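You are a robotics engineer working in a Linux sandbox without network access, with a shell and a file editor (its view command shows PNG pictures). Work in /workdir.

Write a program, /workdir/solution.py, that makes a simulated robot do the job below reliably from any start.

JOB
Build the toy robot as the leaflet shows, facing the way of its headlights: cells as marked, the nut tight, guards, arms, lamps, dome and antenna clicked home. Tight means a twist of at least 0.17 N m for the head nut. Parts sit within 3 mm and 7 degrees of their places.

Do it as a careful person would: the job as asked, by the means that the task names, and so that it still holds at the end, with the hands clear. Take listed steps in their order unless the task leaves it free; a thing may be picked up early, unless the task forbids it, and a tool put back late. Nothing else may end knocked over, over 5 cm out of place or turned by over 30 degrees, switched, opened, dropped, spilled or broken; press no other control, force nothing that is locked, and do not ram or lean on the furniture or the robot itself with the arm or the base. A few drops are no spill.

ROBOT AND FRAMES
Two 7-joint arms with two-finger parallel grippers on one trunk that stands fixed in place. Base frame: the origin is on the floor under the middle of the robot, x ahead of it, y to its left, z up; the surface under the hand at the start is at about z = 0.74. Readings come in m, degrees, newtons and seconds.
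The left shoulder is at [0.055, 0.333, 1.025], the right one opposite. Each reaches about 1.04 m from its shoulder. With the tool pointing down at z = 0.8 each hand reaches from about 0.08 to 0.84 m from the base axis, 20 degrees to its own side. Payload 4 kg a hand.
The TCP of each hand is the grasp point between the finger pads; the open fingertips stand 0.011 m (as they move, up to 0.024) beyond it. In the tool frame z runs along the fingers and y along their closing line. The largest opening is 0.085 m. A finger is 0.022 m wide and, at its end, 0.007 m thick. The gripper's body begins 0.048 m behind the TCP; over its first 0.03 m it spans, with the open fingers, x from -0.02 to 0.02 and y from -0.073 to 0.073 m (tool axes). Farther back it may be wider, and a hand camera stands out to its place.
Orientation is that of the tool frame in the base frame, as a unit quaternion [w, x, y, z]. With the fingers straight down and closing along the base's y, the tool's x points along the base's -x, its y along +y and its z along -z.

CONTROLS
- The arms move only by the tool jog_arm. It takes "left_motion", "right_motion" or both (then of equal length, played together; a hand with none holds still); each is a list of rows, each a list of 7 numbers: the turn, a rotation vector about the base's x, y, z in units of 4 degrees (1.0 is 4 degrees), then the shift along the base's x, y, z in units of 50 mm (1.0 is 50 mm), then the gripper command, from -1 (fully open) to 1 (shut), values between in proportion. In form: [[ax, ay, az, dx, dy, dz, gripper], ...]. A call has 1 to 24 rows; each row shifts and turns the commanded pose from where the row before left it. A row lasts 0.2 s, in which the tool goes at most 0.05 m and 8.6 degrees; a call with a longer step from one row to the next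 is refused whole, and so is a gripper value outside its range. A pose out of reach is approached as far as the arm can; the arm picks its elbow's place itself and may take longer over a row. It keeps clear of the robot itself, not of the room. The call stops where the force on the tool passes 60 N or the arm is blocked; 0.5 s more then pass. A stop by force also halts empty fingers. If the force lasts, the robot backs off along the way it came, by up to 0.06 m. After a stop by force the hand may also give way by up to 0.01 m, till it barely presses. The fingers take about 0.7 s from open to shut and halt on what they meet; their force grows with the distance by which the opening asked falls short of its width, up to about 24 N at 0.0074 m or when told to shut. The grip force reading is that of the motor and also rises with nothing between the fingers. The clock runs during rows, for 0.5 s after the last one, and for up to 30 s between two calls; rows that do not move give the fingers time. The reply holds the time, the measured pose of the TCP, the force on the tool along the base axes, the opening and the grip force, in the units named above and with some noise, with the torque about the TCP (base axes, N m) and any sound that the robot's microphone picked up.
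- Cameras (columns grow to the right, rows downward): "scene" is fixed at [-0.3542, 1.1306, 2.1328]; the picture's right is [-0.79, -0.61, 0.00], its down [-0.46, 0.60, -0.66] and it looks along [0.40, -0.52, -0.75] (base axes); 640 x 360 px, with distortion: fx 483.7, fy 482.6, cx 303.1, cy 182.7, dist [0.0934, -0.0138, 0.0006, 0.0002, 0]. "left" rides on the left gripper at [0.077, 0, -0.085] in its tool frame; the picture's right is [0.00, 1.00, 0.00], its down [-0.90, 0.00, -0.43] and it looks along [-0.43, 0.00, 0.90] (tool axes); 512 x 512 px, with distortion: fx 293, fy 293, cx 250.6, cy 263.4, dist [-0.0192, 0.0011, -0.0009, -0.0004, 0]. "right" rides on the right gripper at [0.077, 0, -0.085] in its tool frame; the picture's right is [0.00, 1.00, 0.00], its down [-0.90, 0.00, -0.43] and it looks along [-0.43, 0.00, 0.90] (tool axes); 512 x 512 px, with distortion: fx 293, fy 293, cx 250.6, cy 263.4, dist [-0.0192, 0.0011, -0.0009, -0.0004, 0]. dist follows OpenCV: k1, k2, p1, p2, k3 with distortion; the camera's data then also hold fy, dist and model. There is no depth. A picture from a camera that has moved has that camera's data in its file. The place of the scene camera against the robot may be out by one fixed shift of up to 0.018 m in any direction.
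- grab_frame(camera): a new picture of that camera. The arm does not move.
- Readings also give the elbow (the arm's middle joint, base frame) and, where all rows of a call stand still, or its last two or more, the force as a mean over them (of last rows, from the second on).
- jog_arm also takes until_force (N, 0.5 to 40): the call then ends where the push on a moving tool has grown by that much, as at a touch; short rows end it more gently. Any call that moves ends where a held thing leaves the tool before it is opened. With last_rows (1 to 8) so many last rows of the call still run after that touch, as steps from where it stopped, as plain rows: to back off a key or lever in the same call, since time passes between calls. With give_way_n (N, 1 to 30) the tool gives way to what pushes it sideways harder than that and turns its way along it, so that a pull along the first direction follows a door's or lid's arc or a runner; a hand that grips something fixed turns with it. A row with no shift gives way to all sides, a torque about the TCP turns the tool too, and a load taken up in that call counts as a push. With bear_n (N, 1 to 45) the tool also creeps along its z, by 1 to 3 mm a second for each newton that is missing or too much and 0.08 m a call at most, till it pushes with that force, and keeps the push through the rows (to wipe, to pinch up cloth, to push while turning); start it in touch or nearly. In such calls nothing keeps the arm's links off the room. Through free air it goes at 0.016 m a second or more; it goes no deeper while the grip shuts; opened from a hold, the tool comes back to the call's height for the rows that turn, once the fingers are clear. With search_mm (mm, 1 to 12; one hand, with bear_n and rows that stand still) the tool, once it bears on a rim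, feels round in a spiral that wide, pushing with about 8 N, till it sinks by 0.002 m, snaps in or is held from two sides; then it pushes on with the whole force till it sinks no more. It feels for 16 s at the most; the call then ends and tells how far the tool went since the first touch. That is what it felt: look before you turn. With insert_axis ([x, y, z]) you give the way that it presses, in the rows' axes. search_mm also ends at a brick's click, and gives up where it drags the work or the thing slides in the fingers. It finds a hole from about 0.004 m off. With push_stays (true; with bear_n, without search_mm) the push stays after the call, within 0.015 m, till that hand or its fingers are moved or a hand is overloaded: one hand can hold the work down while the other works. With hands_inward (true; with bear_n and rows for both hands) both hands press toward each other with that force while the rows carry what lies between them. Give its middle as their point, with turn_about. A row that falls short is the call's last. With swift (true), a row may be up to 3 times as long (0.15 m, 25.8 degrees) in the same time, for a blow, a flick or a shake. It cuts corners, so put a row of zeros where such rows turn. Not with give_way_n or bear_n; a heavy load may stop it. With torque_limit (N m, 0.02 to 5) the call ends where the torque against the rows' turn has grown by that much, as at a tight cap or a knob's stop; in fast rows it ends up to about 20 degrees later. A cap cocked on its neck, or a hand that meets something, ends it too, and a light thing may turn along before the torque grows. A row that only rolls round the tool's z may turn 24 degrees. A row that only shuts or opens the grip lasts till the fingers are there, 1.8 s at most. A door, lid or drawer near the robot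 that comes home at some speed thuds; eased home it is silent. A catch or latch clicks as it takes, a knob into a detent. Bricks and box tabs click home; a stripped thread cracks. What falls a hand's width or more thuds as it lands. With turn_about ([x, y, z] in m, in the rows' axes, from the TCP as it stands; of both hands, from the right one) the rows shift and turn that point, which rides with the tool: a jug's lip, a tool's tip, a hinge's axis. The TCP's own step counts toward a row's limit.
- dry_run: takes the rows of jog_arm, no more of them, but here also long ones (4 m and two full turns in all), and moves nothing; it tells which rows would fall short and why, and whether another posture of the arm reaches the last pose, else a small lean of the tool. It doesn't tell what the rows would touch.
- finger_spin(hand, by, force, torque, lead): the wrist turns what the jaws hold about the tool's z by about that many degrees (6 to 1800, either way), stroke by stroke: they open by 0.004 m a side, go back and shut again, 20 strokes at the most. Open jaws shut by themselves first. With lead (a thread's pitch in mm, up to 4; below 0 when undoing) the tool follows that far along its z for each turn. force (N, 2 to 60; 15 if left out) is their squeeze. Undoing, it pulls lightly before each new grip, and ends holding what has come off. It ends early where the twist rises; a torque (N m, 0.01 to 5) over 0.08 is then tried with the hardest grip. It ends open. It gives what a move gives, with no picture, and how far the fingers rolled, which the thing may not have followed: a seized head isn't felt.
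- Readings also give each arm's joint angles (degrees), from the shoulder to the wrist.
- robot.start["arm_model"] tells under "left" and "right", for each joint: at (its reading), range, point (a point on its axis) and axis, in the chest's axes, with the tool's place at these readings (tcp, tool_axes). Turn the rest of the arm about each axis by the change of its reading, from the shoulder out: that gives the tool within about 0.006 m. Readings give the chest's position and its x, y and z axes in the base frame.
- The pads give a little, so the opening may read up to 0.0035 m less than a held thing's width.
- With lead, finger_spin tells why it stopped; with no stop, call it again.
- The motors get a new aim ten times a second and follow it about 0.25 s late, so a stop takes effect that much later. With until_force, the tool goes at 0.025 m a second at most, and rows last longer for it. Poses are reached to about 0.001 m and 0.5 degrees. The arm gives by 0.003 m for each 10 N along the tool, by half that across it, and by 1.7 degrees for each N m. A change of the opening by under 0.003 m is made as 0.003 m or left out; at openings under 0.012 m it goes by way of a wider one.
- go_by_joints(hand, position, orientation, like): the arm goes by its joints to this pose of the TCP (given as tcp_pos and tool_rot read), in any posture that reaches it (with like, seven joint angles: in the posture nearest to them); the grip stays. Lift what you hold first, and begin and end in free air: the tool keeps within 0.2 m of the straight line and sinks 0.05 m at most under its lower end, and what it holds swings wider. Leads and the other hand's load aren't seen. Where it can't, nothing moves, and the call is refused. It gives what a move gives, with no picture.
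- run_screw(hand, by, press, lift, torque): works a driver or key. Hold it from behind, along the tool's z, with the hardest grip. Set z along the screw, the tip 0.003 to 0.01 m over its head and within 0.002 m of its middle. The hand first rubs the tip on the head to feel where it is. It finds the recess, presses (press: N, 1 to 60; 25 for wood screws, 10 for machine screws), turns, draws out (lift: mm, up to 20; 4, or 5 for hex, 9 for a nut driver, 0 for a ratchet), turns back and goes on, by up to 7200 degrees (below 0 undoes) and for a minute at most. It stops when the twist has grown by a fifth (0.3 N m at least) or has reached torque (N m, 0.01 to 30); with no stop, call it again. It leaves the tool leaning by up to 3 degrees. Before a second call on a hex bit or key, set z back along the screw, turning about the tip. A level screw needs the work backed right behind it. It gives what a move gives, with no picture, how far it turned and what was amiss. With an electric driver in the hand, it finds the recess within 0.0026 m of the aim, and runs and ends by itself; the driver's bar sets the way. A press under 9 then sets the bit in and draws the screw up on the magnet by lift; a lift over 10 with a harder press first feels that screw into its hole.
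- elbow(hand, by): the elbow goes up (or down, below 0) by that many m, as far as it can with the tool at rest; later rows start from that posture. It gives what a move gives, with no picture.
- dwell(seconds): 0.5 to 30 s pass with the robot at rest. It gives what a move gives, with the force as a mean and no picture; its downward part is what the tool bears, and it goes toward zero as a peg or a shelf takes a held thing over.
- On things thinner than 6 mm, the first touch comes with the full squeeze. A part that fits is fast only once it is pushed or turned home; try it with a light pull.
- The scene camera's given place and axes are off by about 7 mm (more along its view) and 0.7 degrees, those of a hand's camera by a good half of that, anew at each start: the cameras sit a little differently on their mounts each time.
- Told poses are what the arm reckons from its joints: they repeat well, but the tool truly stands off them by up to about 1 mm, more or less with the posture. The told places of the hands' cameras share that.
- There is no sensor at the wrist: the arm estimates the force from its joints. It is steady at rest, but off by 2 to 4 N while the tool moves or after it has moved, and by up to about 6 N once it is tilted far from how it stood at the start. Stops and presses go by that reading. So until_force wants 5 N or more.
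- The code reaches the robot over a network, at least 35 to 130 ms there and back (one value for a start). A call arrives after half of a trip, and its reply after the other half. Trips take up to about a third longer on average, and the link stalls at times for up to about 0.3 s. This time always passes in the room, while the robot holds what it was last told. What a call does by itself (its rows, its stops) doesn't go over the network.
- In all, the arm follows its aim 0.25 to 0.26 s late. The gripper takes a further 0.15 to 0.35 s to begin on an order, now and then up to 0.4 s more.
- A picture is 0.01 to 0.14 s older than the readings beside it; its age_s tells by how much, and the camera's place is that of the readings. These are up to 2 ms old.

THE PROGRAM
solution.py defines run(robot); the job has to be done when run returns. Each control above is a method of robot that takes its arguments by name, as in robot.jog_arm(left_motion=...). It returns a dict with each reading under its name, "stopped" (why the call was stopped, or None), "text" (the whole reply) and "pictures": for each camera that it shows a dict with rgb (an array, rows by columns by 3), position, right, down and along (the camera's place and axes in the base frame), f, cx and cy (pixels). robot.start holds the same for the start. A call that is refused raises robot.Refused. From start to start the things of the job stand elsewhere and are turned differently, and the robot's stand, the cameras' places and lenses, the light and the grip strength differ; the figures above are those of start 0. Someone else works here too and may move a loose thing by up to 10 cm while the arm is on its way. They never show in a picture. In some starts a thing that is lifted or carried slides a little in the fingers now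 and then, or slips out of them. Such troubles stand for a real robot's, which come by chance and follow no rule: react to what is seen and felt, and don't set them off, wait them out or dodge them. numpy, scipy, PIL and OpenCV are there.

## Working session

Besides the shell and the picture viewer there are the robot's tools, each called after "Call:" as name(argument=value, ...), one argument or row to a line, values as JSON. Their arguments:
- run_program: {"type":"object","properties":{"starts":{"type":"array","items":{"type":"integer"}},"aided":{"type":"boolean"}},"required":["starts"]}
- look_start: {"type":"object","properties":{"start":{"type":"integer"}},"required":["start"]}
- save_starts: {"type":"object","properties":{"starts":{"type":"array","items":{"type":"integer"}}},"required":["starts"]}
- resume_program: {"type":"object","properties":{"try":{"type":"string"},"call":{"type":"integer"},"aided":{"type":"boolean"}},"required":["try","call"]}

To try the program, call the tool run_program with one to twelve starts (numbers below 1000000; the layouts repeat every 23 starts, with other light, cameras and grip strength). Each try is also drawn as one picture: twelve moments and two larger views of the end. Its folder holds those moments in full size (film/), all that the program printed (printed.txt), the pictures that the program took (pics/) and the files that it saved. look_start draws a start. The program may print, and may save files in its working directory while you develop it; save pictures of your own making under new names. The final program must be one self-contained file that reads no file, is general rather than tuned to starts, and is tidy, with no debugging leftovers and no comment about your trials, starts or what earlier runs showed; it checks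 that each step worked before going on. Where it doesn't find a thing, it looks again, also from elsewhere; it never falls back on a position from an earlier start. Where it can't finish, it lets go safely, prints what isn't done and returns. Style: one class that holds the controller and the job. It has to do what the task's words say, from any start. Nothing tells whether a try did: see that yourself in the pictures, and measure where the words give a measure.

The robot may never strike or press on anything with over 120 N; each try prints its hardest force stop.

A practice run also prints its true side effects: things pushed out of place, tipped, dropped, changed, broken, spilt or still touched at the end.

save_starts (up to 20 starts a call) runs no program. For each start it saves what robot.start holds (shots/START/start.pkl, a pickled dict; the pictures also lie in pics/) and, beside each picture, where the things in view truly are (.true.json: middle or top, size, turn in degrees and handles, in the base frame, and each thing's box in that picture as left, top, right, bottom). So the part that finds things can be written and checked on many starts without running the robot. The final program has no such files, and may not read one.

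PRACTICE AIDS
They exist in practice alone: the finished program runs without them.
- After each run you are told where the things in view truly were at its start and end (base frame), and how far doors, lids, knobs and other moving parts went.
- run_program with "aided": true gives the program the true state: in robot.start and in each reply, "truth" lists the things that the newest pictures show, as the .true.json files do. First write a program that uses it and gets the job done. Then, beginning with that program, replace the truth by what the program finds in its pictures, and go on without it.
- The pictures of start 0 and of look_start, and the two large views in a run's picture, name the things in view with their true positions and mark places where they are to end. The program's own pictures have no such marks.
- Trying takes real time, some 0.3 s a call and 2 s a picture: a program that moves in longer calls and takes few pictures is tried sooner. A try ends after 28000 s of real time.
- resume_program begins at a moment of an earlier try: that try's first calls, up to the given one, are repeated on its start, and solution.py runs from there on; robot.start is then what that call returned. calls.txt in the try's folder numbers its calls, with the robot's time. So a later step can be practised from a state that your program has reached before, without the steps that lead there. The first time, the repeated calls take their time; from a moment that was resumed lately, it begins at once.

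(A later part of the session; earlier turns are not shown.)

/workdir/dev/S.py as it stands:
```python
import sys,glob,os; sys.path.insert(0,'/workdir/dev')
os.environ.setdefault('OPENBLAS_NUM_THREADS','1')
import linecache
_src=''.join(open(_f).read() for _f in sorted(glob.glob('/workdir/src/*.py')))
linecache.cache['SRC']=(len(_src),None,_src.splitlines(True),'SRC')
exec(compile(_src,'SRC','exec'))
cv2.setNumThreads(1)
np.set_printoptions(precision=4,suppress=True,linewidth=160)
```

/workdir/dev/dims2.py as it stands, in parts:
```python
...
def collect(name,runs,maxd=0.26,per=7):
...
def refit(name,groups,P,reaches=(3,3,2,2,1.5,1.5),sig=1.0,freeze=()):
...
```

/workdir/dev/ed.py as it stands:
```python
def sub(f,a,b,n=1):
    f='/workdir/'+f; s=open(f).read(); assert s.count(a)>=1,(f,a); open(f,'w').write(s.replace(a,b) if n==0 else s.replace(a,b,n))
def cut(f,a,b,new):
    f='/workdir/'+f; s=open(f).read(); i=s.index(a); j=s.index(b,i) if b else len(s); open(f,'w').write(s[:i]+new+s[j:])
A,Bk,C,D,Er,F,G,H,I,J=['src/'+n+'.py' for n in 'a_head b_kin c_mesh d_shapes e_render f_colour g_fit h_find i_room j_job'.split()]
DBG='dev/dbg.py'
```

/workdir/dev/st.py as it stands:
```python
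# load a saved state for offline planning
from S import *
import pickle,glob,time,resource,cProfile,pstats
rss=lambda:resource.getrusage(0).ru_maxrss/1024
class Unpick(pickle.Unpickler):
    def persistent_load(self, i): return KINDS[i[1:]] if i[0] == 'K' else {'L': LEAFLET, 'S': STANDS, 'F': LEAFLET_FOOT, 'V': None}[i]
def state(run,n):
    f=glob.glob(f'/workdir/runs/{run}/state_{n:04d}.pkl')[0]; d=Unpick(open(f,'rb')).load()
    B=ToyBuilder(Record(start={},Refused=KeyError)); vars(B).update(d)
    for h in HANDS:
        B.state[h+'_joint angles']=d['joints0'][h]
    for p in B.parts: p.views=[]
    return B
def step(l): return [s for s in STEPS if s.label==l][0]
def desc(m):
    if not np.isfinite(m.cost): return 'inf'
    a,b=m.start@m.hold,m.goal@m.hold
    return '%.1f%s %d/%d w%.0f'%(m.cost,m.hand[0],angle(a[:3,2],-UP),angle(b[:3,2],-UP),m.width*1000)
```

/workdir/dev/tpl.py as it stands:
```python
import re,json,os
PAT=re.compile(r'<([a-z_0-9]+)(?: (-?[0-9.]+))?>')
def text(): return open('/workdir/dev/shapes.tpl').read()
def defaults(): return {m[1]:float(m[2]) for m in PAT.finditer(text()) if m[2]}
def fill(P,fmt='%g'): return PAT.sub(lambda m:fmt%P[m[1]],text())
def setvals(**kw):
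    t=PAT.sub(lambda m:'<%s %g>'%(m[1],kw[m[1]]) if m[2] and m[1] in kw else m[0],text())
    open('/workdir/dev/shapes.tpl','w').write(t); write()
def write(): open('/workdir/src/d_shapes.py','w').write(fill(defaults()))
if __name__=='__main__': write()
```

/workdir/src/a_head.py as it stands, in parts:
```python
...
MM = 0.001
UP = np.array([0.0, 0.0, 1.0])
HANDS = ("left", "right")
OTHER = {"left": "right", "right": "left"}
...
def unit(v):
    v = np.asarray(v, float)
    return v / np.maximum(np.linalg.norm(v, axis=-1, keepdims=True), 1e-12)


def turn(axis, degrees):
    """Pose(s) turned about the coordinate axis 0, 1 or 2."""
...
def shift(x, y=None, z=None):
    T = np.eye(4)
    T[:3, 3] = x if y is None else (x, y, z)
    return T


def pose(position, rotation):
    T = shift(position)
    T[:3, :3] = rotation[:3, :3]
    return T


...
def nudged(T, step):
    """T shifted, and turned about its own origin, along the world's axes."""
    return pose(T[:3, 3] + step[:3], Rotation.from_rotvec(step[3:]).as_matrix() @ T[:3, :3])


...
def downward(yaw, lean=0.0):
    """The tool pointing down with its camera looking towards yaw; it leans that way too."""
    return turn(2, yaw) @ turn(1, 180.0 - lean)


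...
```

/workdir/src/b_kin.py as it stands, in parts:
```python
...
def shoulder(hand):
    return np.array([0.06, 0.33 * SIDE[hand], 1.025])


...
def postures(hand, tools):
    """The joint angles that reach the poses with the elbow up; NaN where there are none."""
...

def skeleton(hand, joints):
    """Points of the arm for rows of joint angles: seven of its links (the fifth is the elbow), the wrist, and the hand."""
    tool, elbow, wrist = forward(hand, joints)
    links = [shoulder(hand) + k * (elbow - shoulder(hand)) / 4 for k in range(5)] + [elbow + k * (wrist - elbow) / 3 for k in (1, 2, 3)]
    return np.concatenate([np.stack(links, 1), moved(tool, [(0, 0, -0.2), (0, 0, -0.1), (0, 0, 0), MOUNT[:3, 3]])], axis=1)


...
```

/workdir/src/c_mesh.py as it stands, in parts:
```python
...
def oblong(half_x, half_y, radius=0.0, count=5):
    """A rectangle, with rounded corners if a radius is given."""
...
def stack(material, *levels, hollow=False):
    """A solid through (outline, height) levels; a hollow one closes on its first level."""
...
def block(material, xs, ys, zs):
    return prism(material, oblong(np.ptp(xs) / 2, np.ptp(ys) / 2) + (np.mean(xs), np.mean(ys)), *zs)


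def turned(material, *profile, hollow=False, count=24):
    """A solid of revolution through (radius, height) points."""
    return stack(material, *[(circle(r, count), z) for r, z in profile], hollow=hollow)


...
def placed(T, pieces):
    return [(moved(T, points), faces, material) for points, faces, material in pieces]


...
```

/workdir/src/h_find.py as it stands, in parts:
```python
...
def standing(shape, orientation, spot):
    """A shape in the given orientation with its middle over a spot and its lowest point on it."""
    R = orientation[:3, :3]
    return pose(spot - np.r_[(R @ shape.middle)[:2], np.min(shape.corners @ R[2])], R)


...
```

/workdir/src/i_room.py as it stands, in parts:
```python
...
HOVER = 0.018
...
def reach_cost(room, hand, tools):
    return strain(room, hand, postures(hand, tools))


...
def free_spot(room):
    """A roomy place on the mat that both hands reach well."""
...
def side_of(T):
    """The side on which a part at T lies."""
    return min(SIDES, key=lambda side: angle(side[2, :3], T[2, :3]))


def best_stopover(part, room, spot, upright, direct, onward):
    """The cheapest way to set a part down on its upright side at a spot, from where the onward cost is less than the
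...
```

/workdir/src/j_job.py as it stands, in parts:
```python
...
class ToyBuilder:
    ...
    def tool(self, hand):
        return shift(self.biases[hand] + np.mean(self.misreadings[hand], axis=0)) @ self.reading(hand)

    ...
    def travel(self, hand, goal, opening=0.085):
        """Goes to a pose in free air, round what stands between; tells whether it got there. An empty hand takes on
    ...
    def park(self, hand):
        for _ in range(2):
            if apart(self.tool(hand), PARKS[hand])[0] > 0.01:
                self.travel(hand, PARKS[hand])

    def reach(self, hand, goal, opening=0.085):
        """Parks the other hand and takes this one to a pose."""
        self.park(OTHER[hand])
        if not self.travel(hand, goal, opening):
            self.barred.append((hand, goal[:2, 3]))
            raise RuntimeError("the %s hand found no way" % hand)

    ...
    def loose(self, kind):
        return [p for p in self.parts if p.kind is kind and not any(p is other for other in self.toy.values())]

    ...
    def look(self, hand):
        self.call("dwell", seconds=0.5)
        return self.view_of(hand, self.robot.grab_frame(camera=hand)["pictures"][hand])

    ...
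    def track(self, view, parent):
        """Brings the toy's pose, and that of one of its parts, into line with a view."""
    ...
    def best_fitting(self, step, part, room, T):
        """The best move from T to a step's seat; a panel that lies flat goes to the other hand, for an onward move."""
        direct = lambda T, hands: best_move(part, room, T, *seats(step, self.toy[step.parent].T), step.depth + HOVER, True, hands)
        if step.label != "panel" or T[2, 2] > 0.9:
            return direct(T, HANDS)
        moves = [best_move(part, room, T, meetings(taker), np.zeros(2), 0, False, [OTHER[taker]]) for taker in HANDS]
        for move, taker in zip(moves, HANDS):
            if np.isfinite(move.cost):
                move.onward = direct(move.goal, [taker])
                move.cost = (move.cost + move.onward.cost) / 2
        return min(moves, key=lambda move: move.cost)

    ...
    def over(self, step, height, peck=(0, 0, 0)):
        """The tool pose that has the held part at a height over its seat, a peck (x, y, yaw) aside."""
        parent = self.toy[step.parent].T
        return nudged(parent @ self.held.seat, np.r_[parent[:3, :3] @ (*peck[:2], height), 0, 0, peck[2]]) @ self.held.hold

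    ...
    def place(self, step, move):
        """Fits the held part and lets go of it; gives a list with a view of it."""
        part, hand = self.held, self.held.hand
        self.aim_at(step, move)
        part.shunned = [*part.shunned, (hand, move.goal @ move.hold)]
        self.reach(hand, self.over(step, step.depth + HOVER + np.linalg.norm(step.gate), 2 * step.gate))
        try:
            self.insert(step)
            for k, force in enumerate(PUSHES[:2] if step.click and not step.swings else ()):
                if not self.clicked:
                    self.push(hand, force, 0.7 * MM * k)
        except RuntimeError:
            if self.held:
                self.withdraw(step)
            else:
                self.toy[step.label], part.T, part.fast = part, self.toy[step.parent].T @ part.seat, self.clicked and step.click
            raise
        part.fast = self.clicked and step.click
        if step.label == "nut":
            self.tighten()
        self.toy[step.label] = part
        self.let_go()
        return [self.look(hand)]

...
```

```bash
cd /workdir/dev; cat > r2.py <<'E'
from st import *
B=state('012_start112',581); st=step('nut'); part=B.loose(st.kind)[0]
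print(part.T, B.toy['base'].T[:3,3], B.mat[:3,3], free_spot(B.room()))
room=B.room(part); spot=free_spot(B.room())
up=standing(part.kind.shape,np.eye(4),spot)
print('onward',desc(B.best_fitting(st,part,room,up)))
for h in HANDS:
    tools=B.toy['head'].T@st.seat@shift(0,0,.017)@downward(np.arange(0,360,30))
    for up_ in (0,.026): print(h,reach_cost(room,h,shift(up_*UP)@tools).round(1))
    print(postures(h,tools[0]).round())
t=time.time(); m=best_stopover(part,room,spot,side_of(st.seat),np.inf,lambda T:B.best_fitting(st,part,room,T).cost); print(desc(m),time.time()-t)
for p in B.parts:
    if np.linalg.norm(p.T[:2,3]-part.T[:2,3])<.12: print(p.kind.name,p.T[:3,3])
E
./py r2.py; tail -5 ../runs/012_start112/log.txt | cut -c1-200
```

```text
[[ 0.9971  0.0762  0.0038  0.4202]
 [-0.0762  0.9971 -0.0023  0.1491]
 [-0.0039  0.002   1.      0.7402]
 [ 0.      0.      0.      1.    ]] [0.6748 0.0624 0.7483] [0.5785 0.0403 0.7477] [0.598 0.226 0.748]
onward inf
left [0.  0.  0.  0.  0.7 0.5 0.  0.  0.  0.  0.  0. ]
left [0.5 0.5 0.5 0.5 1.2 1.  0.5 0.5 0.5 0.5 0.5 0.5]
[[ 23.  59.   0.  24.   0.  97. -48.]]
right [inf inf inf inf inf inf inf inf inf inf inf inf]
right [inf inf inf inf inf inf inf inf inf inf inf inf]
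[[nan nan nan nan nan nan nan]]
inf 0.020778417587280273
nut [0.4202 0.1491 0.7402]
claw [0.4903 0.0735 0.748 ]
== nut  #581 t=1247 cpu=199
  !! SETBACK RuntimeError('no hand can fit the nut as it lies') ['fetch']
== nut  #581 t=1247 cpu=199
  !! SETBACK RuntimeError('no hand can fit the nut as it lies') ['fetch']
== end t=1256
```

```bash
cd /workdir/dev; cat > e4.py <<'E'
from ed import *
sub(Bk,'def skeleton(','''def relaxed(hand, tool):
    """A tool pose, leaned a little if the arm would be stretched out at it."""
    axis = unit(np.cross(tool[:3, 2], tool[:3, 3] - shoulder(hand)))
    tools = [nudged(tool, np.r_[0, 0, 0, np.radians(lean) * axis]) for lean in (0, 3, 6, 9)]
    return tools[np.argmax(np.r_[postures(hand, tools[:-1])[:, 3] > 20, True])]


def skeleton(''')
sub(J,'''        """Parks the other hand and takes this one to a pose."""
        self.park(OTHER[hand])
        if not self.travel(hand, goal, opening):''','''        """Parks the other hand and takes this one to a pose from which it sets to work."""
        self.park(OTHER[hand])
        if not self.travel(hand, relaxed(hand, goal), opening):''')
sub(J,'step.depth + HOVER, True, hands)','step.depth + 5 * MM, True, hands)')
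E
python e4.py; ./py r2.py | head -12; head -30 ../runs/012_start93/log.txt | cut -c1-200; grep -l "toy LOST" ../runs/*/log.txt; grep -h "is not where it was\|otherwise than" ../runs/01[12]*/log.txt | sort | uniq -c
```

```text
[[ 0.9971  0.0762  0.0038  0.4202]
 [-0.0762  0.9971 -0.0023  0.1491]
 [-0.0039  0.002   1.      0.7402]
 [ 0.      0.      0.      1.    ]] [0.6748 0.0624 0.7483] [0.5785 0.0403 0.7477] [0.598 0.226 0.748]
onward 2.1l 0/0 w25
left [0.  0.  0.  0.  0.7 0.5 0.  0.  0.  0.  0.  0. ]
left [0.5 0.5 0.5 0.5 1.2 1.  0.5 0.5 0.5 0.5 0.5 0.5]
[[ 23.  59.   0.  24.   0.  97. -48.]]
right [inf inf inf inf inf inf inf inf inf inf inf inf]
right [inf inf inf inf inf inf inf inf inf inf inf inf]
[[nan nan nan nan nan nan nan]]
3.1l 0/0 w25 0.11941170692443848
faults []
survey t=63 cpu=29 base [0.52 0.04] -180 missing [] unsure ['head']
== left guard  #39 t=63 cpu=29
  take guard right cost 2.0 lean 9/9 open 34 at [ 0.47 -0.39  0.75] up 1->0 tip [19.  0.  5.]
    v9 inspect [-0.5 1.4 0.0 | 0.2 -0.3 0.1] m=1.14 lead 2.8 3.1 plain 
  taken w=22.8/23.0
    v10 held [-0.3 -0.0 -0.2 | -0.2 0.2 -0.1] m=0.88 n=116
      #75 t=161 jog_arm {}  F=[-1.3 -0.5  0.8] z=1090.9 w=85.2 | heard: thud
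    v10 toy LOST
  !! SETBACK RuntimeError('the toy is not where it was') ['place', 'insert', 'align', 'track', 'track']
== left guard  #80 t=168 cpu=73
  SET DOWN guard [ 0.42 -0.13  0.75]
    v15 held [0.0 -0.0 -0.0 | 0.0 -0.0 0.0] m=-0.49 n=54
    v16 inspect False m=0.11 lead 1.6 plain 
  !! SETBACK RuntimeError('the guard is not where it was') ['put_aside', 'set_down', 'set_down', 'inspect', 'inspect']
== left guard  #94 t=195 cpu=74
    RECOVER guard [ 0.42 -0.13  0.75]
    recovered [ 0.48 -0.06  0.76] merit 0.97
  take guard left cost 2.2 lean 9/9 open 34 at [ 0.54 -0.09  0.75] up 0->0 tip [19.  0.  6.]
    v19 inspect [0.2 -0.3 0.7 | 0.5 0.6 -0.0] m=1.17 lead 0.3 4.0 plain 
  taken w=23.1/23.0
    v20 held [0.0 0.1 1.2 | 0.2 -0.7 -0.4] m=1.06 n=128
    v20 toy [0.9 0.6 -0.0 | 0.1 -0.0 0.0] m=1.05 
    v21 held [-0.1 -0.0 0.1 | 0.3 -0.1 0.0] m=1.06 n=127
    v21 toy [0.1 0.0 -0.1 | 0.1 -0.1 0.0] m=1.04 
  lowered to 1.1 peck [0. 0. 0.] F [-0.3 -1.8  1.9]
      #138 t=280 jog_arm {'bear_n': 24}  F=[-5.9  3.2 22.5] z=819.1 w=23.1 | heard: snap
    v22 toy [0.1 0.2 -0.4 | -0.1 0.0 -0.0] m=1.01 
  v22 CHECK left guard home=True fast=True [-0.2 0.1 0.4 | 0.0 0.0 -0.2] m=1.14 lead 24.4 ev 6524
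== right guard  #142 t=286 cpu=78
../runs/012_start93/log.txt
      1   !! SETBACK RuntimeError('the arm lies otherwise than planned') ['fetch', 'take', 'take']
      1   !! SETBACK RuntimeError('the backpack is not where it was') ['fetch', 'study', 'study', 'inspect', 'inspect']
      1   !! SETBACK RuntimeError('the backpack is not where it was') ['fetch', 'take', 'take', 'inspect', 'inspect']
      2   !! SETBACK RuntimeError('the backpack lies otherwise than planned') ['fetch', 'take', 'take']
      1   !! SETBACK RuntimeError('the cell is not where it was') ['fetch', 'take', 'take', 'inspect', 'inspect']
      1   !! SETBACK RuntimeError('the claw is not where it was') ['fetch', 'take', 'take', 'inspect', 'inspect']
      1   !! SETBACK RuntimeError('the cover is not where it was') ['fetch', 'take', 'take', 'inspect', 'inspect']
      1   !! SETBACK RuntimeError('the green lamp is not where it was') ['fetch', 'set_down', 'set_down', 'inspect', 'inspect']
      1   !! SETBACK RuntimeError('the green lamp is not where it was') ['put_aside', 'set_down', 'set_down', 'inspect', 'inspect']
      5   !! SETBACK RuntimeError('the green lamp lies otherwise than planned') ['fetch', 'take', 'take']
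      1   !! SETBACK RuntimeError('the guard is not where it was') ['put_aside', 'set_down', 'set_down', 'inspect', 'inspect']
      1   !! SETBACK RuntimeError('the guard lies otherwise than planned') ['fetch', 'take', 'take']
      1   !! SETBACK RuntimeError('the head is not where it was') ['fetch', 'take', 'take', 'inspect', 'inspect']
      2   !! SETBACK RuntimeError('the head lies otherwise than planned') ['fetch', 'take', 'take']
      2   !! SETBACK RuntimeError('the nut is not where it was') ['fetch', 'study', 'study', 'inspect', 'inspect']
      1   !! SETBACK RuntimeError('the nut lies otherwise than planned') ['fetch', 'take', 'take']
      3   !! SETBACK RuntimeError('the panel is not where it was') ['fetch', 'study', 'study', 'inspect', 'inspect']
      1   !! SETBACK RuntimeError('the panel is not where it was') ['put_aside', 'set_down', 'set_down', 'inspect', 'inspect']
      7   !! SETBACK RuntimeError('the panel lies otherwise than planned') ['fetch', 'take', 'take']
      1   !! SETBACK RuntimeError('the red lamp lies otherwise than planned') ['fetch', 'take', 'take']
      2   !! SETBACK RuntimeError('the toy is not where it was') ['place', 'insert', 'align', 'track', 'track']
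      1   !! SETBACK RuntimeError('the waist ring is not where it was') ['fetch', 'take', 'take', 'inspect', 'inspect']
```

```bash
cd /workdir/dev; cat > e5.py <<'E'
from ed import *
sub(J,'''        self.reach(hand, self.over(step, step.depth + HOVER + np.linalg.norm(step.gate), 2 * step.gate))
''','''        hover = lambda: self.over(step, step.depth + HOVER + np.linalg.norm(step.gate), 2 * step.gate)
        self.park(OTHER[hand])
        if len(self.toy) == 1 and self.travel(hand, relaxed(hand, shift(0.18 * UP) @ hover())):
            self.track(self.look(hand), self.toy["base"])  # the bare base is a loose thing, and may have been moved
        self.reach(hand, hover())
''')
E
python e5.py; cat raw.py vw.py | head -60; ls *.py | tr '\n' ' '; python lg.py 012_start98 "left arm" "right arm" -v | cut -c1-200
```

```text
# raw.py run:n,n x0 x1 y0 y1 [o]  fixed pixel crops, optional overlay
from vw import *
x0,x1,y0,y1=map(int,sys.argv[2:6]); ims=[]; s=int(os.environ.get('S',4))
for a in sys.argv[1].split('+'):
  run,ns=a.split(':')
  for n in map(int,ns.split(',')):
    v=loadv(run,n); im=cv2.resize((255*(v.image[y0:y1,x0:x1,::-1]/255.)**.6).astype(np.uint8),None,fx=s,fy=s,interpolation=cv2.INTER_CUBIC)
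    if len(sys.argv)>6 and v.focus:
        sh,T=SHAPES[v.focus[0][0]],v.focus[0][1]; o=outline(v,sh,T,bystanders(v,sh,T,v.others),1.5)
        for p in (project(v,moved(T,o.points))[0]-(x0,y0)+.5)*s-.5: cv2.circle(im,(int(p[0]*16),int(p[1]*16)),10,(0,255,0),-1,cv2.LINE_AA,4)
    ims.append(label(np.ascontiguousarray(im[::-1,::-1]),f'{run} v{n}'))
sheet(ims,'a',min(len(ims),1600//ims[0].shape[1]))
from V import *
import glob,sys
def rdir(run): return glob.glob(f'/workdir/runs/*{run}')[-1] if not str(run).isdigit() else sorted(glob.glob(f'/workdir/runs/*_start{run}'))[-1]
def loadv(run,n,tag='*'):
    run=rdir(run)
    f=sorted(glob.glob(f'{run}/v{n:03d}_{tag}.pkl'))[0]; d=pickle.load(open(f,'rb'))
    v=Record(image=cv2.imread(f'{run}/v{n:03d}.png')[:,:,::-1].copy(),camera=d['camera'],tool=d['tool'],focal=d['focal'],centre=d['centre'],white=d['white'],hand=d['hand'],fingers=fing(round(d['width'],4)),slack=5e-5,play=np.zeros(7),width=d['width'],n=n)
    v.tones=colour_index(v,v.image).astype(np.int32); v.tag=d['tag']; v.parts=d['parts']; v.mat=d['fixtures'][-1] if d['fixtures'] else None; v.fix=[(LEAFLET,d['fixtures'][0]),(STANDS,v.mat)] if d['fixtures'] else []
    v.focus=[(n,T) for n,T,f in d['parts'] if f]; v.others=[(SHAPES[n],T) for n,T,f in d['parts'] if not f]; v.toy=d.get('toy')
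    return v
def show(run,n,half=None,size=400,at=None,plain=False,c=None,gam=0.7):
    v=loadv(run,n); name,T=v.focus[0] if v.focus else ('nut',shift(c if c is not None else moved(v.tool,(0,0,.06)))); sh=SHAPES[name]
    if not v.focus: plain=True; half=half or .05
    c=moved(T,sh.centre if at is None else np.array(at)*MM) if c is None else np.array(c)
    near=[(s,U) for s,U in v.others if np.linalg.norm(moved(U,s.centre)-c)<s.radius+(half or sh.radius)]
    im=draw(v,[(sh,T if not plain else shift(0,0,5)@T)]+([] if plain else near),c,half or sh.radius*1.4,size,gam=gam)
    return label(im,f'{run} v{n} {v.tag}')
def sheet(ims,name='a',cols=3):
    ims=ims+[ims[0]*0]*(-len(ims)%cols)
    cv2.imwrite(f'/workdir/view/{name}.png',np.vstack([np.hstack(ims[i:i+cols]) for i in range(0,len(ims),cols)]))
if __name__=='__main__':
    # vw.py run:n,n,n[p] ...   p = plain
    ims=[]; size=400; cols=4
    for a in sys.argv[1:]:
        if a.startswith('size='): size=int(a[5:]); cols=1600//size; continue
        run,ns=a.split(':')
        for n in ns.split(','): ims.append(show(run,int(n.rstrip('p')),plain=n.endswith('p'),size=size))
    sheet(ims,'a',min(cols,len(ims)))
S.py V.py X.py ba.py build.py c1.py cmp.py crops.py d1.py d2.py d3.py dbg.py dims.py dims0.py dims2.py e1.py e10.py e2.py e3.py e4.py e5.py e6.py e7.py e8.py e9.py ed.py geo.py gmm.py h1.py h10.py h2.py h3.py h4.py h5.py h6.py h7.py h8.py h9.py ikfit.py lab.py lab2.py lab3.py lab4.py lg.py lib.py lint.py mkdet.py montage.py orth2.py ortho.py p1.py p2.py p3.py p4.py plotc.py q1.py r1.py r2.py raw.py st.py t1.py t2.py t3.py tab.py tpl.py tr.py vw.py ##### 012_start98
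== left arm  #527 t=1297 cpu=281
 take arm left cost 1.9 lean 18/18 open 28 at [0.45 -0.09 0.75] up 0->0 tip [40. 0. 8.]
 v66 inspect [-0.5 0.3 0.4 | -0.1 0.2 0.0] m=1.01 lead 1.5 6.1 plain 
 v67 held [-0.3 -0.1 -0.2 | 0.2 -0.4 -0.0] m=0.84 n=141
 v67 toy [1.2 -0.3 -0.8 | -0.1 -0.1 0.2] m=0.99 parent [-0.0 -0.1 -0.1 | -0.0 -0.2 0.1] m=0.73
 v68 held [0.1 0.1 -0.2 | -0.0 0.5 -0.1] m=0.85 n=126
 v68 toy [0.1 -0.0 0.2 | 0.0 -0.0 0.0] m=0.92 parent [-0.1 -0.0 -0.1 | -0.0 -0.2 -0.5] m=0.65
 v69 held [0.0 0.0 -0.0 | -0.2 0.0 -0.1] m=0.88 n=127
 v69 toy [-0.3 0.1 0.2 | 0.0 0.1 -0.1] m=0.92 parent [0.0 0.1 0.1 | -0.2 0.2 0.5] m=0.72
 lowered to 1.3  F [4.5 -2.6 5. ]
 v70 toy [0.5 -0.2 -0.3 | -0.1 -0.0 -0.2] m=0.96 parent [0.0 0.1 0.3 | 0.0 0.1 0.3] m=0.65
 v70 CHECK left arm home=True fast=False [-0.8 0.2 1.7 | -0.2 1.6 -0.3] m=0.96 lead 2.8 ev 2988
 PRESS
 v71 toy [-0.2 1.8 0.3 | 0.5 -0.1 -0.0] m=0.81 parent [0.2 0.6 -0.1 | -0.1 -0.2 0.3] m=0.79
 #573 t=1380 {bear_n: 24} F=[-3.9 1.1 24.2] z=928.8 w=0.0 | heard: snap
 pressed True left cost 2.5 lean 0
 v72 toy [0.0 -0.1 -0.0 | -0.5 -0.0 -0.0] m=0.94 parent [0.3 -0.6 0.3 | 0.3 -0.4 -0.0] m=0.82
 v72 CHECK left arm home=True fast=True [-1.0 -0.8 1.0 | -0.6 0.9 -0.0] m=1.08 lead 12.3 ev 1367
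== right arm  #576 t=1384 cpu=289
 take arm left cost 1.9 lean 19/17 open 28 at [0.35 -0.22 0.75] up 1->1 tip [40. 0. 7.]
 v73 inspect [0.6 0.4 -0.2 | 0.9 -0.2 0.2] m=1.03 lead 2.1 3.1 plain 
 v74 held [1.1 -0.1 -0.5 | 0.1 -0.1 0.0] m=0.87 n=148
 v74 toy [0.2 -1.1 -0.5 | 0.0 0.1 -0.0] m=1.00 parent [-0.4 -0.1 -0.1 | -0.1 0.2 0.0] m=0.81
 v75 held [2.0 0.5 -5.7 | -0.1 6.9 0.8] m=0.86 n=138
 v75 toy [-0.2 -0.2 -0.0 | -0.1 0.0 0.1] m=0.96 parent [0.1 0.0 -0.0 | 0.1 -0.1 -0.1] m=0.77
 v76 held [-2.4 -0.2 -1.4 | 0.6 12.5 -0.2] m=0.96 n=134
 v76 toy [0.1 0.3 -0.1 | 0.1 0.0 0.1] m=0.91 parent [-0.1 -0.2 -0.2 | -0.1 0.5 -0.9] m=0.83
 !! (the arm has shifted too far in the fingers) lower, align
== right arm  #610 t=1442 cpu=294
 SET DOWN arm [0.39 -0.05 0.75]
 v77 held [-1.2 -0.2 1.5 | -0.0 -1.2 -0.3] m=0.93 n=153
 v78 inspect [-0.4 -0.2 0.3 | -0.6 0.2 -0.0] m=0.96 lead 2.7 plain 
 take arm right cost 2.1 lean 18/18 open 28 at [0.39 -0.05 0.75] up 1->0 tip [40. 0. 7.]
 v79 inspect [1.2 -0.0 3.0 | 0.1 4.0 0.2] m=1.01 lead 2.5 5.0 plain 
 v80 held [-0.1 -0.2 0.8 | -0.3 -1.2 -0.4] m=0.89 n=156
 v80 toy [-1.0 0.3 0.4 | 0.1 0.1 -0.1] m=1.00 parent [-0.5 0.1 0.1 | -0.1 0.0 0.8] m=0.78
 v81 held [3.1 0.4 -5.3 | 0.0 4.5 0.7] m=0.86 n=145
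 v81 toy [0.2 0.0 0.0 | -0.0 -0.0 -0.0] m=0.94 parent [0.1 -0.0 0.1 | 0.0 -0.3 0.5] m=0.75
 v82 held [-1.7 -0.1 -1.1 | 0.4 10.8 -0.0] m=0.89 n=148
 v82 toy [0.4 -0.2 -0.2 | -0.0 0.1 0.1] m=0.88 parent [0.2 -0.3 0.4 | -0.1 -0.0 -0.3] m=0.76
 lowered to 16.1  F [1.6 1. 2.6]
 v83 held [0.2 -0.0 -1.0 | -0.0 1.8 0.2] m=0.93 n=145
 v83 toy [-0.4 -0.0 -0.2 | -0.0 0.0 0.1] m=0.80 parent [-0.4 0.2 0.0 | 0.1 0.3 -0.1] m=0.60
 v84 held [0.2 -0.1 -0.4 | -0.0 -0.6 -0.3] m=0.93 n=153
 v84 toy [0.2 0.0 -0.0 | -0.0 0.0 0.0] m=0.81 parent [0.1 0.0 -0.6 | -0.0 -0.1 -0.3] m=0.56
 lowered to 0.4  F [3.3 0.2 3.3]
 v85 toy [0.0 0.2 0.8 | 0.2 -0.0 0.4] m=0.81 parent [0.2 -0.2 0.1 | -0.1 -0.0 -0.2] m=0.52
 v85 CHECK right arm home=True fast=False [-0.9 -0.1 1.2 | -0.4 2.9 0.2] m=0.98 lead 2.9 ev 3870
 PRESS
 v86 toy [1.4 0.8 0.2 | -0.1 -0.3 -0.4] m=0.93 parent [-0.2 -0.1 -0.2 | -0.4 0.0 0.3] m=0.79
 #691 t=1582 {bear_n: 24} F=[-4.4 -0.2 23.8] z=928.8 w=0.0 | heard: snap
 pressed True left cost 2.5 lean 0
 v87 toy [-0.4 -0.0 -0.0 | -0.0 -0.0 0.3] m=0.94 parent [0.3 -0.2 -0.2 | 0.3 0.2 -0.7] m=0.83
 v87 CHECK right arm home=True fast=True [0.5 -0.0 -0.2 | -0.2 2.3 1.8] m=1.09 lead 13.0 ev 2504
```

```bash
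cd /workdir; cat src/g_fit.py
```

```text
# ---------------------------------------------------------------- fitting shapes to edges

PLAY = np.array([1, 1, 1, 2, 2, 2])  # a camera's shift (m) and turn (rad) for each metre of its slack


def bystanders(view, shape, T, bodies):
    """Those of the bodies, and the fingers, that may hide a shape or lie right behind it."""
    eye = view.camera[:3, 3]
    centre = moved(T, shape.centre) - eye
    spread = lambda radius, to: np.degrees(np.arcsin(min(1.0, radius / np.linalg.norm(to))))
    near = []
    for other, place in list(bodies) + [(view.fingers, view.tool)]:
        to = moved(place, other.centre) - eye
        if other is not shape or place is not T:
            if angle(centre, to) < spread(shape.radius, centre) + spread(other.radius, to):
                near.append((other, place))
    return near


def edge_places(view, edge, pixels, reach):
    """Where the picture has an edge across from each outline point, and how far to trust it."""
    steps = np.arange(-reach - 2.5, reach + 2.6, 0.5)
    along = edge.normal[:, ::-1] * (1, -1)
    grid = pixels[:, None] + steps[:, None] * edge.normal[:, None]
    profile = sum(cv2.remap(view.image, (grid + k * along[:, None]).astype(np.float32), None, cv2.INTER_CUBIC,
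                            borderMode=cv2.BORDER_REPLICATE).astype(np.float32) for k in (-1, 0, 1)) / 3
    slope = np.linalg.norm(profile[:, 6:-2] - profile[:, 2:-6], axis=2) / 2
    low, here, high = slope[:, :-2], slope[:, 1:-1], slope[:, 2:]
    first, second = (colour_index(view, side) for side in (profile[:, :-10], profile[:, 10:]))
    a, b = edge.materials[:, :1], edge.materials[:, 1:]
    suits = COLOUR_FITS[first, a] * COLOUR_FITS[second, b]
    suits = suits * np.where(a == b, 0.5, 1 - 0.8 * np.maximum(COLOUR_FITS[first, b] * (b > 0), COLOUR_FITS[second, a] * (a > 0)))
    merit = (here >= low) & (here >= high)
    merit = merit * here ** 2 / (here ** 2 + 36) * (0.05 + suits)
    rows = np.arange(len(pixels))
    best = rows, np.argmax(merit * here ** 0.25 * np.exp(-0.5 * (steps[5:-5] / reach) ** 2), axis=1)
    shifts = steps[5:-5][best[1]] + 0.25 * (low - high)[best] / np.minimum((low - 2 * here + high)[best], -1e-6)
    return pixels + np.clip(shifts, -reach - 1, reach + 1)[:, None] * edge.normal, np.minimum(1.0, 2.5 * merit[best])


def sighting(view, shape, T, bodies, reach):
    """The outline of a shape in a view, matched to the picture's edges."""
    size = view.focal[0] * shape.radius / np.linalg.norm(moved(T, shape.centre) - view.camera[:3, 3])
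    edge = outline(view, shape, T, bystanders(view, shape, T, bodies), np.clip(size / 25, 1.2, 3.5))
    if edge is not None:
        edge.found, edge.trust = edge_places(view, edge, project(view, moved(T, edge.points))[0], reach)
    return edge


def misses(view, edge, T):
    """By how many pixels the picture's edges lie off an outline, and how that changes with the pose of the shape,
    with the play of the camera, and with a swelling of the shape."""
    world = moved(T, edge.points)
    pixels, depth = project(view, world)
    slope = np.c_[edge.normal * view.focal, -np.sum(edge.normal * (pixels - view.centre), axis=1)]
    slope = slope / depth[:, None] @ view.camera[:3, :3].T
    camera = np.c_[slope, np.cross(world - view.camera[:3, 3], slope)] * view.slack * PLAY
    swelling = 0.2 * np.diff(np.int8(edge.materials == 0), axis=1)
    miss = np.sum((edge.found - pixels) * edge.normal, axis=1) - swelling[:, 0] * view.play[6]
    return miss, np.c_[slope, np.cross(world - T[:3, 3], slope), camera, swelling]


def evidence(view, edge, T, reach):
    """Normal equations for nudging T, and the change of the view's play that goes with a nudge."""
    miss, J = misses(view, edge, T)
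    weight = edge.trust * np.where(edge.plain, 1.0, 0.4) / (1 + (miss / (0.2 + 0.3 * reach)) ** 2) ** 2
    weight = weight / (0.4 ** 2 * (1 + weight.sum() / 120))
    H, b = J.T @ (J * weight[:, None]), J.T @ (weight * miss)
    coupled = np.linalg.solve(H[6:, 6:] + np.eye(7), np.c_[H[6:, :6], b[6:] - view.play])
    return H[:6, :6] - H[:6, 6:] @ coupled[:, :6], b[:6] - H[:6, 6:] @ coupled[:, 6], coupled


def support(view, edge, T):
    """The log odds that the picture shows an outline; how many of its points show, and how many should."""
    miss = misses(view, edge, T)[0]
    crease = edge.materials[:, 0] == edge.materials[:, 1]
    faint = np.where(crease | ~edge.plain, 0.6, 0.2)
    odds = np.log(faint + (1 - faint) * edge.trust * 5 * np.exp(-0.5 * (miss / 0.6) ** 2))
    weight = np.where(crease, 0.3, 1.0)
    return (odds.sum() * edge.spacing / 2.5 - view.play @ view.play / 2,
            weight @ (np.minimum(1, 2 * edge.trust) * (np.abs(miss) < 1.2)), weight.sum())


def certainty(metres, degrees, frame=None, lever=np.zeros(3)):
    """The information matrix of spreads along, and about, the axes of a frame at the end of a lever."""
    spread = np.r_[np.broadcast_to(metres, 3), np.radians(np.broadcast_to(degrees, 3))]
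    carried = np.eye(6)
    carried[:3, 3:] = np.cross(np.eye(3), lever).T
    carried = carried if frame is None else np.kron(np.eye(2), frame[:3, :3].T) @ carried
    return carried.T @ np.diag(spread ** -2.0) @ carried


def fit(shape, guess, prior, views, bodies, reaches=(5, 3, 2, 1.5), start=None):
    """The pose near the guess that suits the views, with their support and the share of its outline that they match.
    It comes with copies of the views whose cameras have taken up their slack."""
    T, views = guess if start is None else start, [Record(**vars(view)) for view in views]
    for reach in reaches:
        edges = [(view, edge) for view in views if (edge := sighting(view, shape, T, bodies, reach)) is not None]
        for _ in range(3):
            terms = [evidence(view, edge, T, reach) for view, edge in edges]
            H = prior + sum(term[0] for term in terms)
            step = np.linalg.solve(H, prior @ offset(guess, T) + sum(term[1] for term in terms))
            T = nudged(T, step)
            for (view, _), (_, _, coupled) in zip(edges, terms):
                change = coupled @ np.r_[-step, 1]
                view.play, view.camera = view.play + change, nudged(view.camera, -change[:6] * view.slack * PLAY)
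    odds, shown, seen = sum((np.array(support(view, edge, T)) for view, edge in edges), np.zeros(3))
    return Record(T=T, information=H, views=views, support=odds, seen=seen, match=shown / max(seen, 1))


def calibrate(views, landmarks, reaches):
    """Corrects the views and the landmarks: for each hand, its camera's mount and the bias of its readings."""
    hands = {hand: 12 * i for i, hand in enumerate(HANDS)}
    first = 12 * len(HANDS)
    prior = linalg.block_diag(*[certainty(4 * MM, 0.6), certainty(0.6 * MM, 1e-3)] * len(HANDS), *[m.prior for m in landmarks])
    guesses = [mark.T for mark in landmarks]
    mounts = {view.hand: inverse(view.tool) @ view.camera for view in views}
    biases = {view.hand: nudged(np.eye(4), offset(view.tool, view.told)) for view in views}
    for reach in reaches:
        bodies = [(mark.shape, mark.T) for mark in landmarks]
        pairs = [(view, k, sighting(view, *body, bodies, reach)) for view in views for k, body in enumerate(bodies)]
        pairs += [(view, None, sighting(view, view.fingers, view.tool, [], reach)) for view in views]
        for _ in range(3):
            H, b = prior, prior @ np.concatenate(
                [np.r_[offset(MOUNT, mounts[hand]), offset(np.eye(4), biases[hand])] for hand in HANDS]
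                + [offset(guess, mark.T) for guess, mark in zip(guesses, landmarks)])
            for view, k, edge in pairs:
                if edge is None:
                    continue
                T = view.tool if k is None else landmarks[k].T
                more_H, more_b, _ = evidence(view, edge, T, reach)
                link, carried = np.zeros((6, len(b))), np.eye(6)
                carried[:3, 3:] = np.cross(T[:3, 3] - view.camera[:3, 3], np.eye(3))
                link[:, hands[view.hand]:][:, :6] = -carried @ np.kron(np.eye(2), view.tool[:3, :3])
                if k is not None:
                    link[:3, hands[view.hand] + 6:][:, :3] = -np.eye(3)
                    link[:, first + 6 * k:][:, :6] = np.eye(6)
                H, b = H + link.T @ more_H @ link, b + link.T @ more_b
            steps = iter(np.linalg.solve(H, b).reshape(-1, 6))
            for hand in HANDS:
                mounts[hand], biases[hand] = nudged(mounts[hand], next(steps)), nudged(biases[hand], next(steps))
            for mark in landmarks:
                mark.T = nudged(mark.T, next(steps))
            for view in views:
                view.tool = shift(biases[view.hand][:3, 3]) @ view.told
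                view.camera = view.tool @ mounts[view.hand]
    return mounts, {hand: bias[:3, 3] for hand, bias in biases.items()}
```

```bash
cd /workdir/dev; S=4 ./py raw.py 98:74,84,68 170 300 130 330 o; cat dims2.py | head -60
```

```text
from vw import *
import tpl,re,os
FUN={'base':'base_pieces()','guard':'guard_pieces()','cell':'cell_pieces()','cover':'cover_pieces()','waist ring':'waist_pieces()','torso':'torso_pieces()','panel':'panel_pieces()','backpack':'backpack_pieces()','neck ring':'neck_pieces()','head':'head_pieces()','nut':'nut_pieces()','arm':'arm_pieces()','claw':'claw_pieces()','antenna':'antenna_pieces()','dome':'dome_pieces()','green lamp':'lamp_pieces("green")'}
def pieces(name,P):
    g=dict(globals()); exec(tpl.fill(P,'%.9f').split('SHAPES =')[0],g); return eval(FUN[name],g)
def keys(name):
    t=tpl.text(); i=t.index('def '+FUN[name].split('(')[0]); j=t.index('\n\n\n',i)
    return [m[1] for m in tpl.PAT.finditer(t[i:j]) if m[2]]
def collect(name,runs,maxd=0.26,per=7):
    groups=[]
    for run in runs:
        G=[]
        for f in sorted(glob.glob(f'/workdir/runs/{run}/v*.pkl')):
            d=pickle.load(open(f,'rb')); n=int(os.path.basename(f)[1:4]); tag=d['tag'].split()[-1]
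            for k,(nm,T,foc) in enumerate(d['parts']):
                if nm!=name: continue
                c=moved(T,SHAPES[name].middle); loc=moved(inverse(d['camera']),c); dist=np.linalg.norm(loc)
                if dist>maxd or loc[2]<0.03 or np.abs(loc[:2]/loc[2]).max()>0.75: continue
                held=foc and tag=='held'
                g=None if held else next((g for g in G if not g['held'] and apart(g['T'],T)[0]<0.004),None)
                if g is None: g=dict(T=T,held=held,views=[]); G.append(g)
                if foc: g['T']=T
                g['views'].append((dist-0.1*foc,run,n,tag,k))
        groups+=G
    out=[]
    for g in groups:
        vs=[]
        for _,run,n,tag,k in sorted(g['views'])[:per]:
            v=loadv(run,n,tag); v.tones=None; v.occ=v.fix+[(SHAPES[nm],T) for j,(nm,T,_) in enumerate(v.parts) if j!=k]; v.n=(run,n)
            e=sighting(v,SHAPES[name],g['T'],v.occ,3)
            if e is not None and len(e.trust)>30 and np.mean(e.trust>0.3)>0.45: vs.append(v)
        if not vs: continue
        T=g['T']; flat=abs(T[2,3]-0.748)<0.002 and T[2,2]>0.9995 and not g['held']
        if flat: T=pose(np.r_[T[:2,3],0.7479],turn(2,heading(T)))
        out.append(Record(T=T,views=vs,s=np.array([.01,.01,2e-4,2e-3,2e-3,.2] if flat and name!='arm' else [.003]*3+[.05]*3),held=g['held']))
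    return out
def refit(name,groups,P,reaches=(3,3,2,2,1.5,1.5),sig=1.0,freeze=()):
    ks=[k for k in keys(name) if k not in freeze]; P=dict(P); P0=dict(P); K=len(ks)
    for g in groups: g.T0=g.T.copy()
    for reach in reaches:
        sh=mesh(pieces(name,P),8); D=[]
        for k in ks:
            pts=np.concatenate([p[0] for p in pieces(name,{**P,k:P[k]+0.01})])*MM
            d=(pts-sh.points)/0.01 if len(pts)==len(sh.points) else 0*sh.points
            d[np.linalg.norm(d,axis=1)>5*MM]=0; D.append(d)
        D=np.array(D); N=K+6*len(groups); H=np.zeros((N,N)); b=np.zeros(N); R=[]
        for gi,g in enumerate(groups):
            ix=np.r_[:K,K+6*gi:K+6*gi+6]
            for v in g.views:
                o=sighting(v,sh,g.T,v.occ,reach)
                if o is None: continue
                W=moved(g.T,o.points); uv,z=project(v,W); r=np.sum((o.found-uv)*o.normal,1)
                gr=(np.c_[o.normal*v.focal,-np.sum(o.normal*(uv-v.centre),1)]/z[:,None])@v.camera[:3,:3].T
                dP=(1-o.share)*D[:,o.edges[:,0]]+o.share*D[:,o.edges[:,1]]
                J=np.c_[np.einsum('knj,nj->nk',dP,gr@g.T[:3,:3]),gr,np.cross(W-g.T[:3,3],gr),gr*4e-4,np.cross(W-v.camera[:3,3],gr)*1e-3]
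                w=o.trust/(1+(r/(reach/2.5))**2)**2; R.append(r[o.trust>0.3]); w=w/0.5**2/(1+w.sum()/150)
                A=J.T@(J*w[:,None]); c=J.T@(w*r); th=A[:-6,-6:]@np.linalg.inv(A[-6:,-6:]+np.eye(6))
                H[np.ix_(ix,ix)]+=A[:-6,:-6]-th@A[-6:,:-6]; b[ix]+=c[:-6]-th@c[-6:]
            H[ix[K:],ix[K:]]+=1/g.s**2; b[ix[K:]]+=offset(g.T0,g.T)/g.s**2
        for i,k in enumerate(ks): H[i,i]+=1/sig**2; b[i]+=(P0[k]-P[k])/sig**2
```

View /workdir/view/a.png

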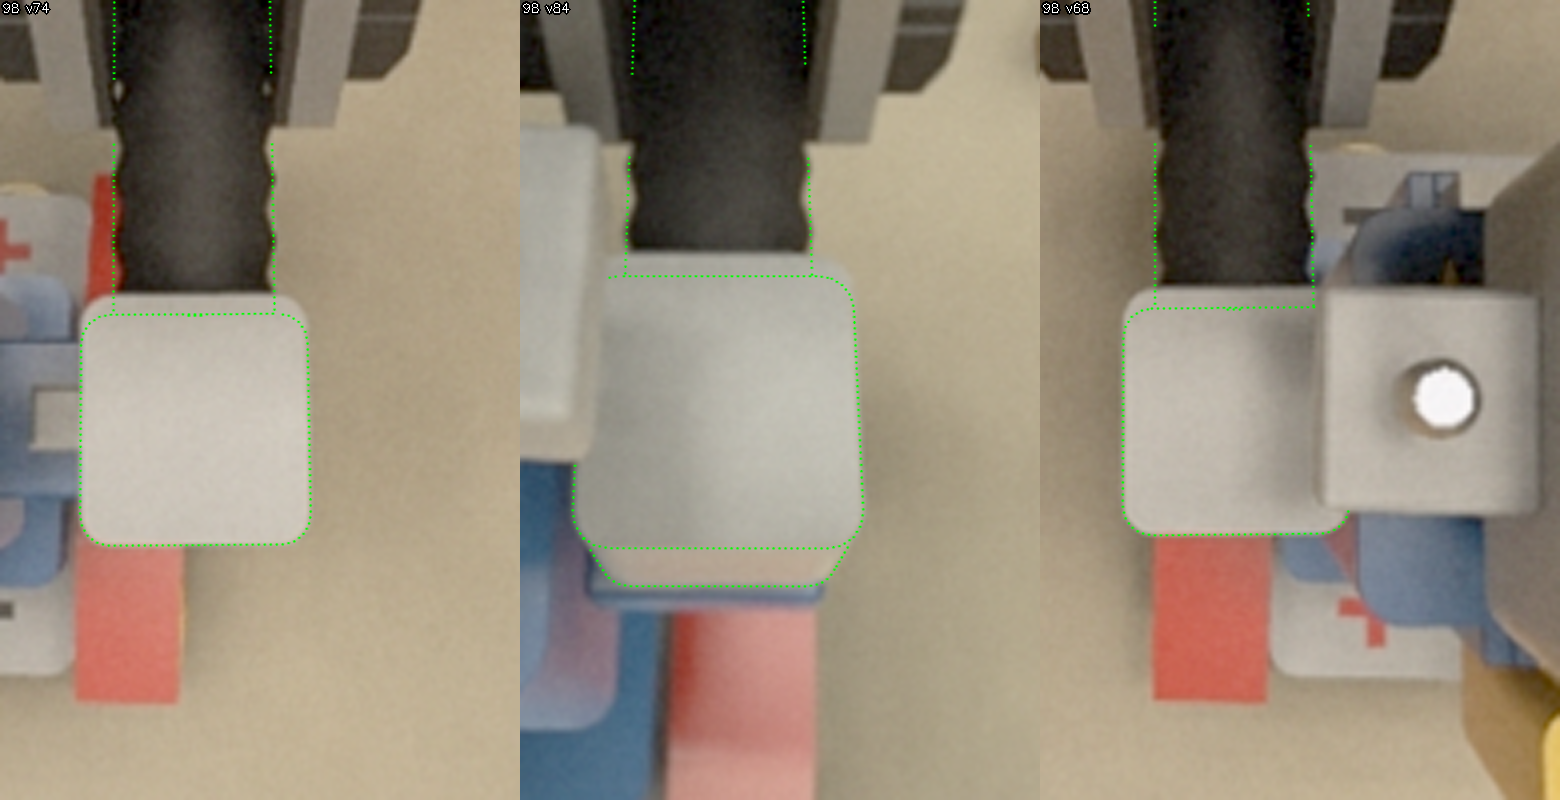

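```bash
cd /workdir/dev; sed -n 60,100p dims2.py; cat > dims3.py <<'E'
import dims2
from dims2 import *
def arm(P):
    p=Record(**P)
    hole, cube, peg = oblong(p.h, p.h), oblong(p.cx, p.cy, p.cr)+(p.c0,0), oblong(p.pg, p.pg)
    pieces = stack("grey", (hole, 14), (hole, 0), (cube, 0), (cube, p.cz))
    pieces += placed(shift(0, 0, p.bz) @ turn(1, 90), turned("black", (p.br, p.cx+p.c0), (p.br, p.w0), count=16))
    pieces += block("grey", (p.w0, p.w1), (-p.wy, p.wy), (p.wz0, p.wz1))
    return pieces + placed(shift(p.px, 0, 0), stack("grey", (peg, p.wz1), (peg, p.pz), (0.7 * peg, p.pz + 2)))
P=dict(h=4.3,cx=12,cy=11,cr=2.8,c0=0.,cz=21.5,bz=10.6,br=8.3,w0=54.6,w1=74.5,wy=8.9,wz0=.5,wz1=10.1,px=65.7,pg=3.5,pz=21.4)
dims2.pieces=lambda n,P:arm(P); dims2.keys=lambda n:list(P)
runs=[os.path.basename(r) for r in sorted(glob.glob('/workdir/runs/01[12]*'))]
G=collect('arm',runs,per=5)
G=[g for g in G if not g.held]; print(len(G),sum(len(g.views) for g in G))
for g in G: g.T=g.T@shift(-.001,0,0); g.s=np.array([.003]*3+[.05]*3)
r=refit('arm',G,P); print(r)
E
./py dims3.py
```

```text
        for i,k in enumerate(ks): H[i,i]+=1/sig**2; b[i]+=(P0[k]-P[k])/sig**2
        x=np.linalg.solve(H,b)
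        for i,k in enumerate(ks): P[k]+=x[i]
        for gi,g in enumerate(groups): g.T=nudged(g.T,x[K+6*gi:][:6])
    sd=np.sqrt(np.diag(np.linalg.inv(H))); R=np.concatenate(R)
    print(name,len(groups),sum(len(g.views) for g in groups),'in %.2f'%np.mean(np.abs(R)<1),' '.join('%s %g>%.2f%s'%(k,P0[k],P[k],'' if sd[i]<.15 else '(%.1f)'%sd[i]) for i,k in enumerate(ks)),flush=True)
    return P
RUNS=['010_start%d'%s for s in (32,48,53,57)]
FREEZE={'arm':('r_c',),'base':('hull_l',),'torso':('t_y',),'claw':('l_x','l_c'),'backpack':('k_c',),'head':('h_x',),'cover':('c_x',)}
if __name__=='__main__':
    for name in sys.argv[1:]:
        G=collect(name,RUNS if name not in('base','guard') else RUNS[:3]); P=refit(name,G,tpl.defaults(),freeze=FREEZE.get(name,())); pickle.dump(P,open(f'P_{name}.pkl','wb'))
23 70Traceback (most recent call last):
  File "/workdir/dev/dims3.py", line 16, in <module>
    r=refit('arm',G,P); print(r)
  File "/workdir/dev/dims2.py", line 54, in refit
    dP=(1-o.share)*D[:,o.edges[:,0]]+o.share*D[:,o.edges[:,1]]
          ^^^^^^^
AttributeError: 'types.SimpleNamespace' object has no attribute 'share'
```

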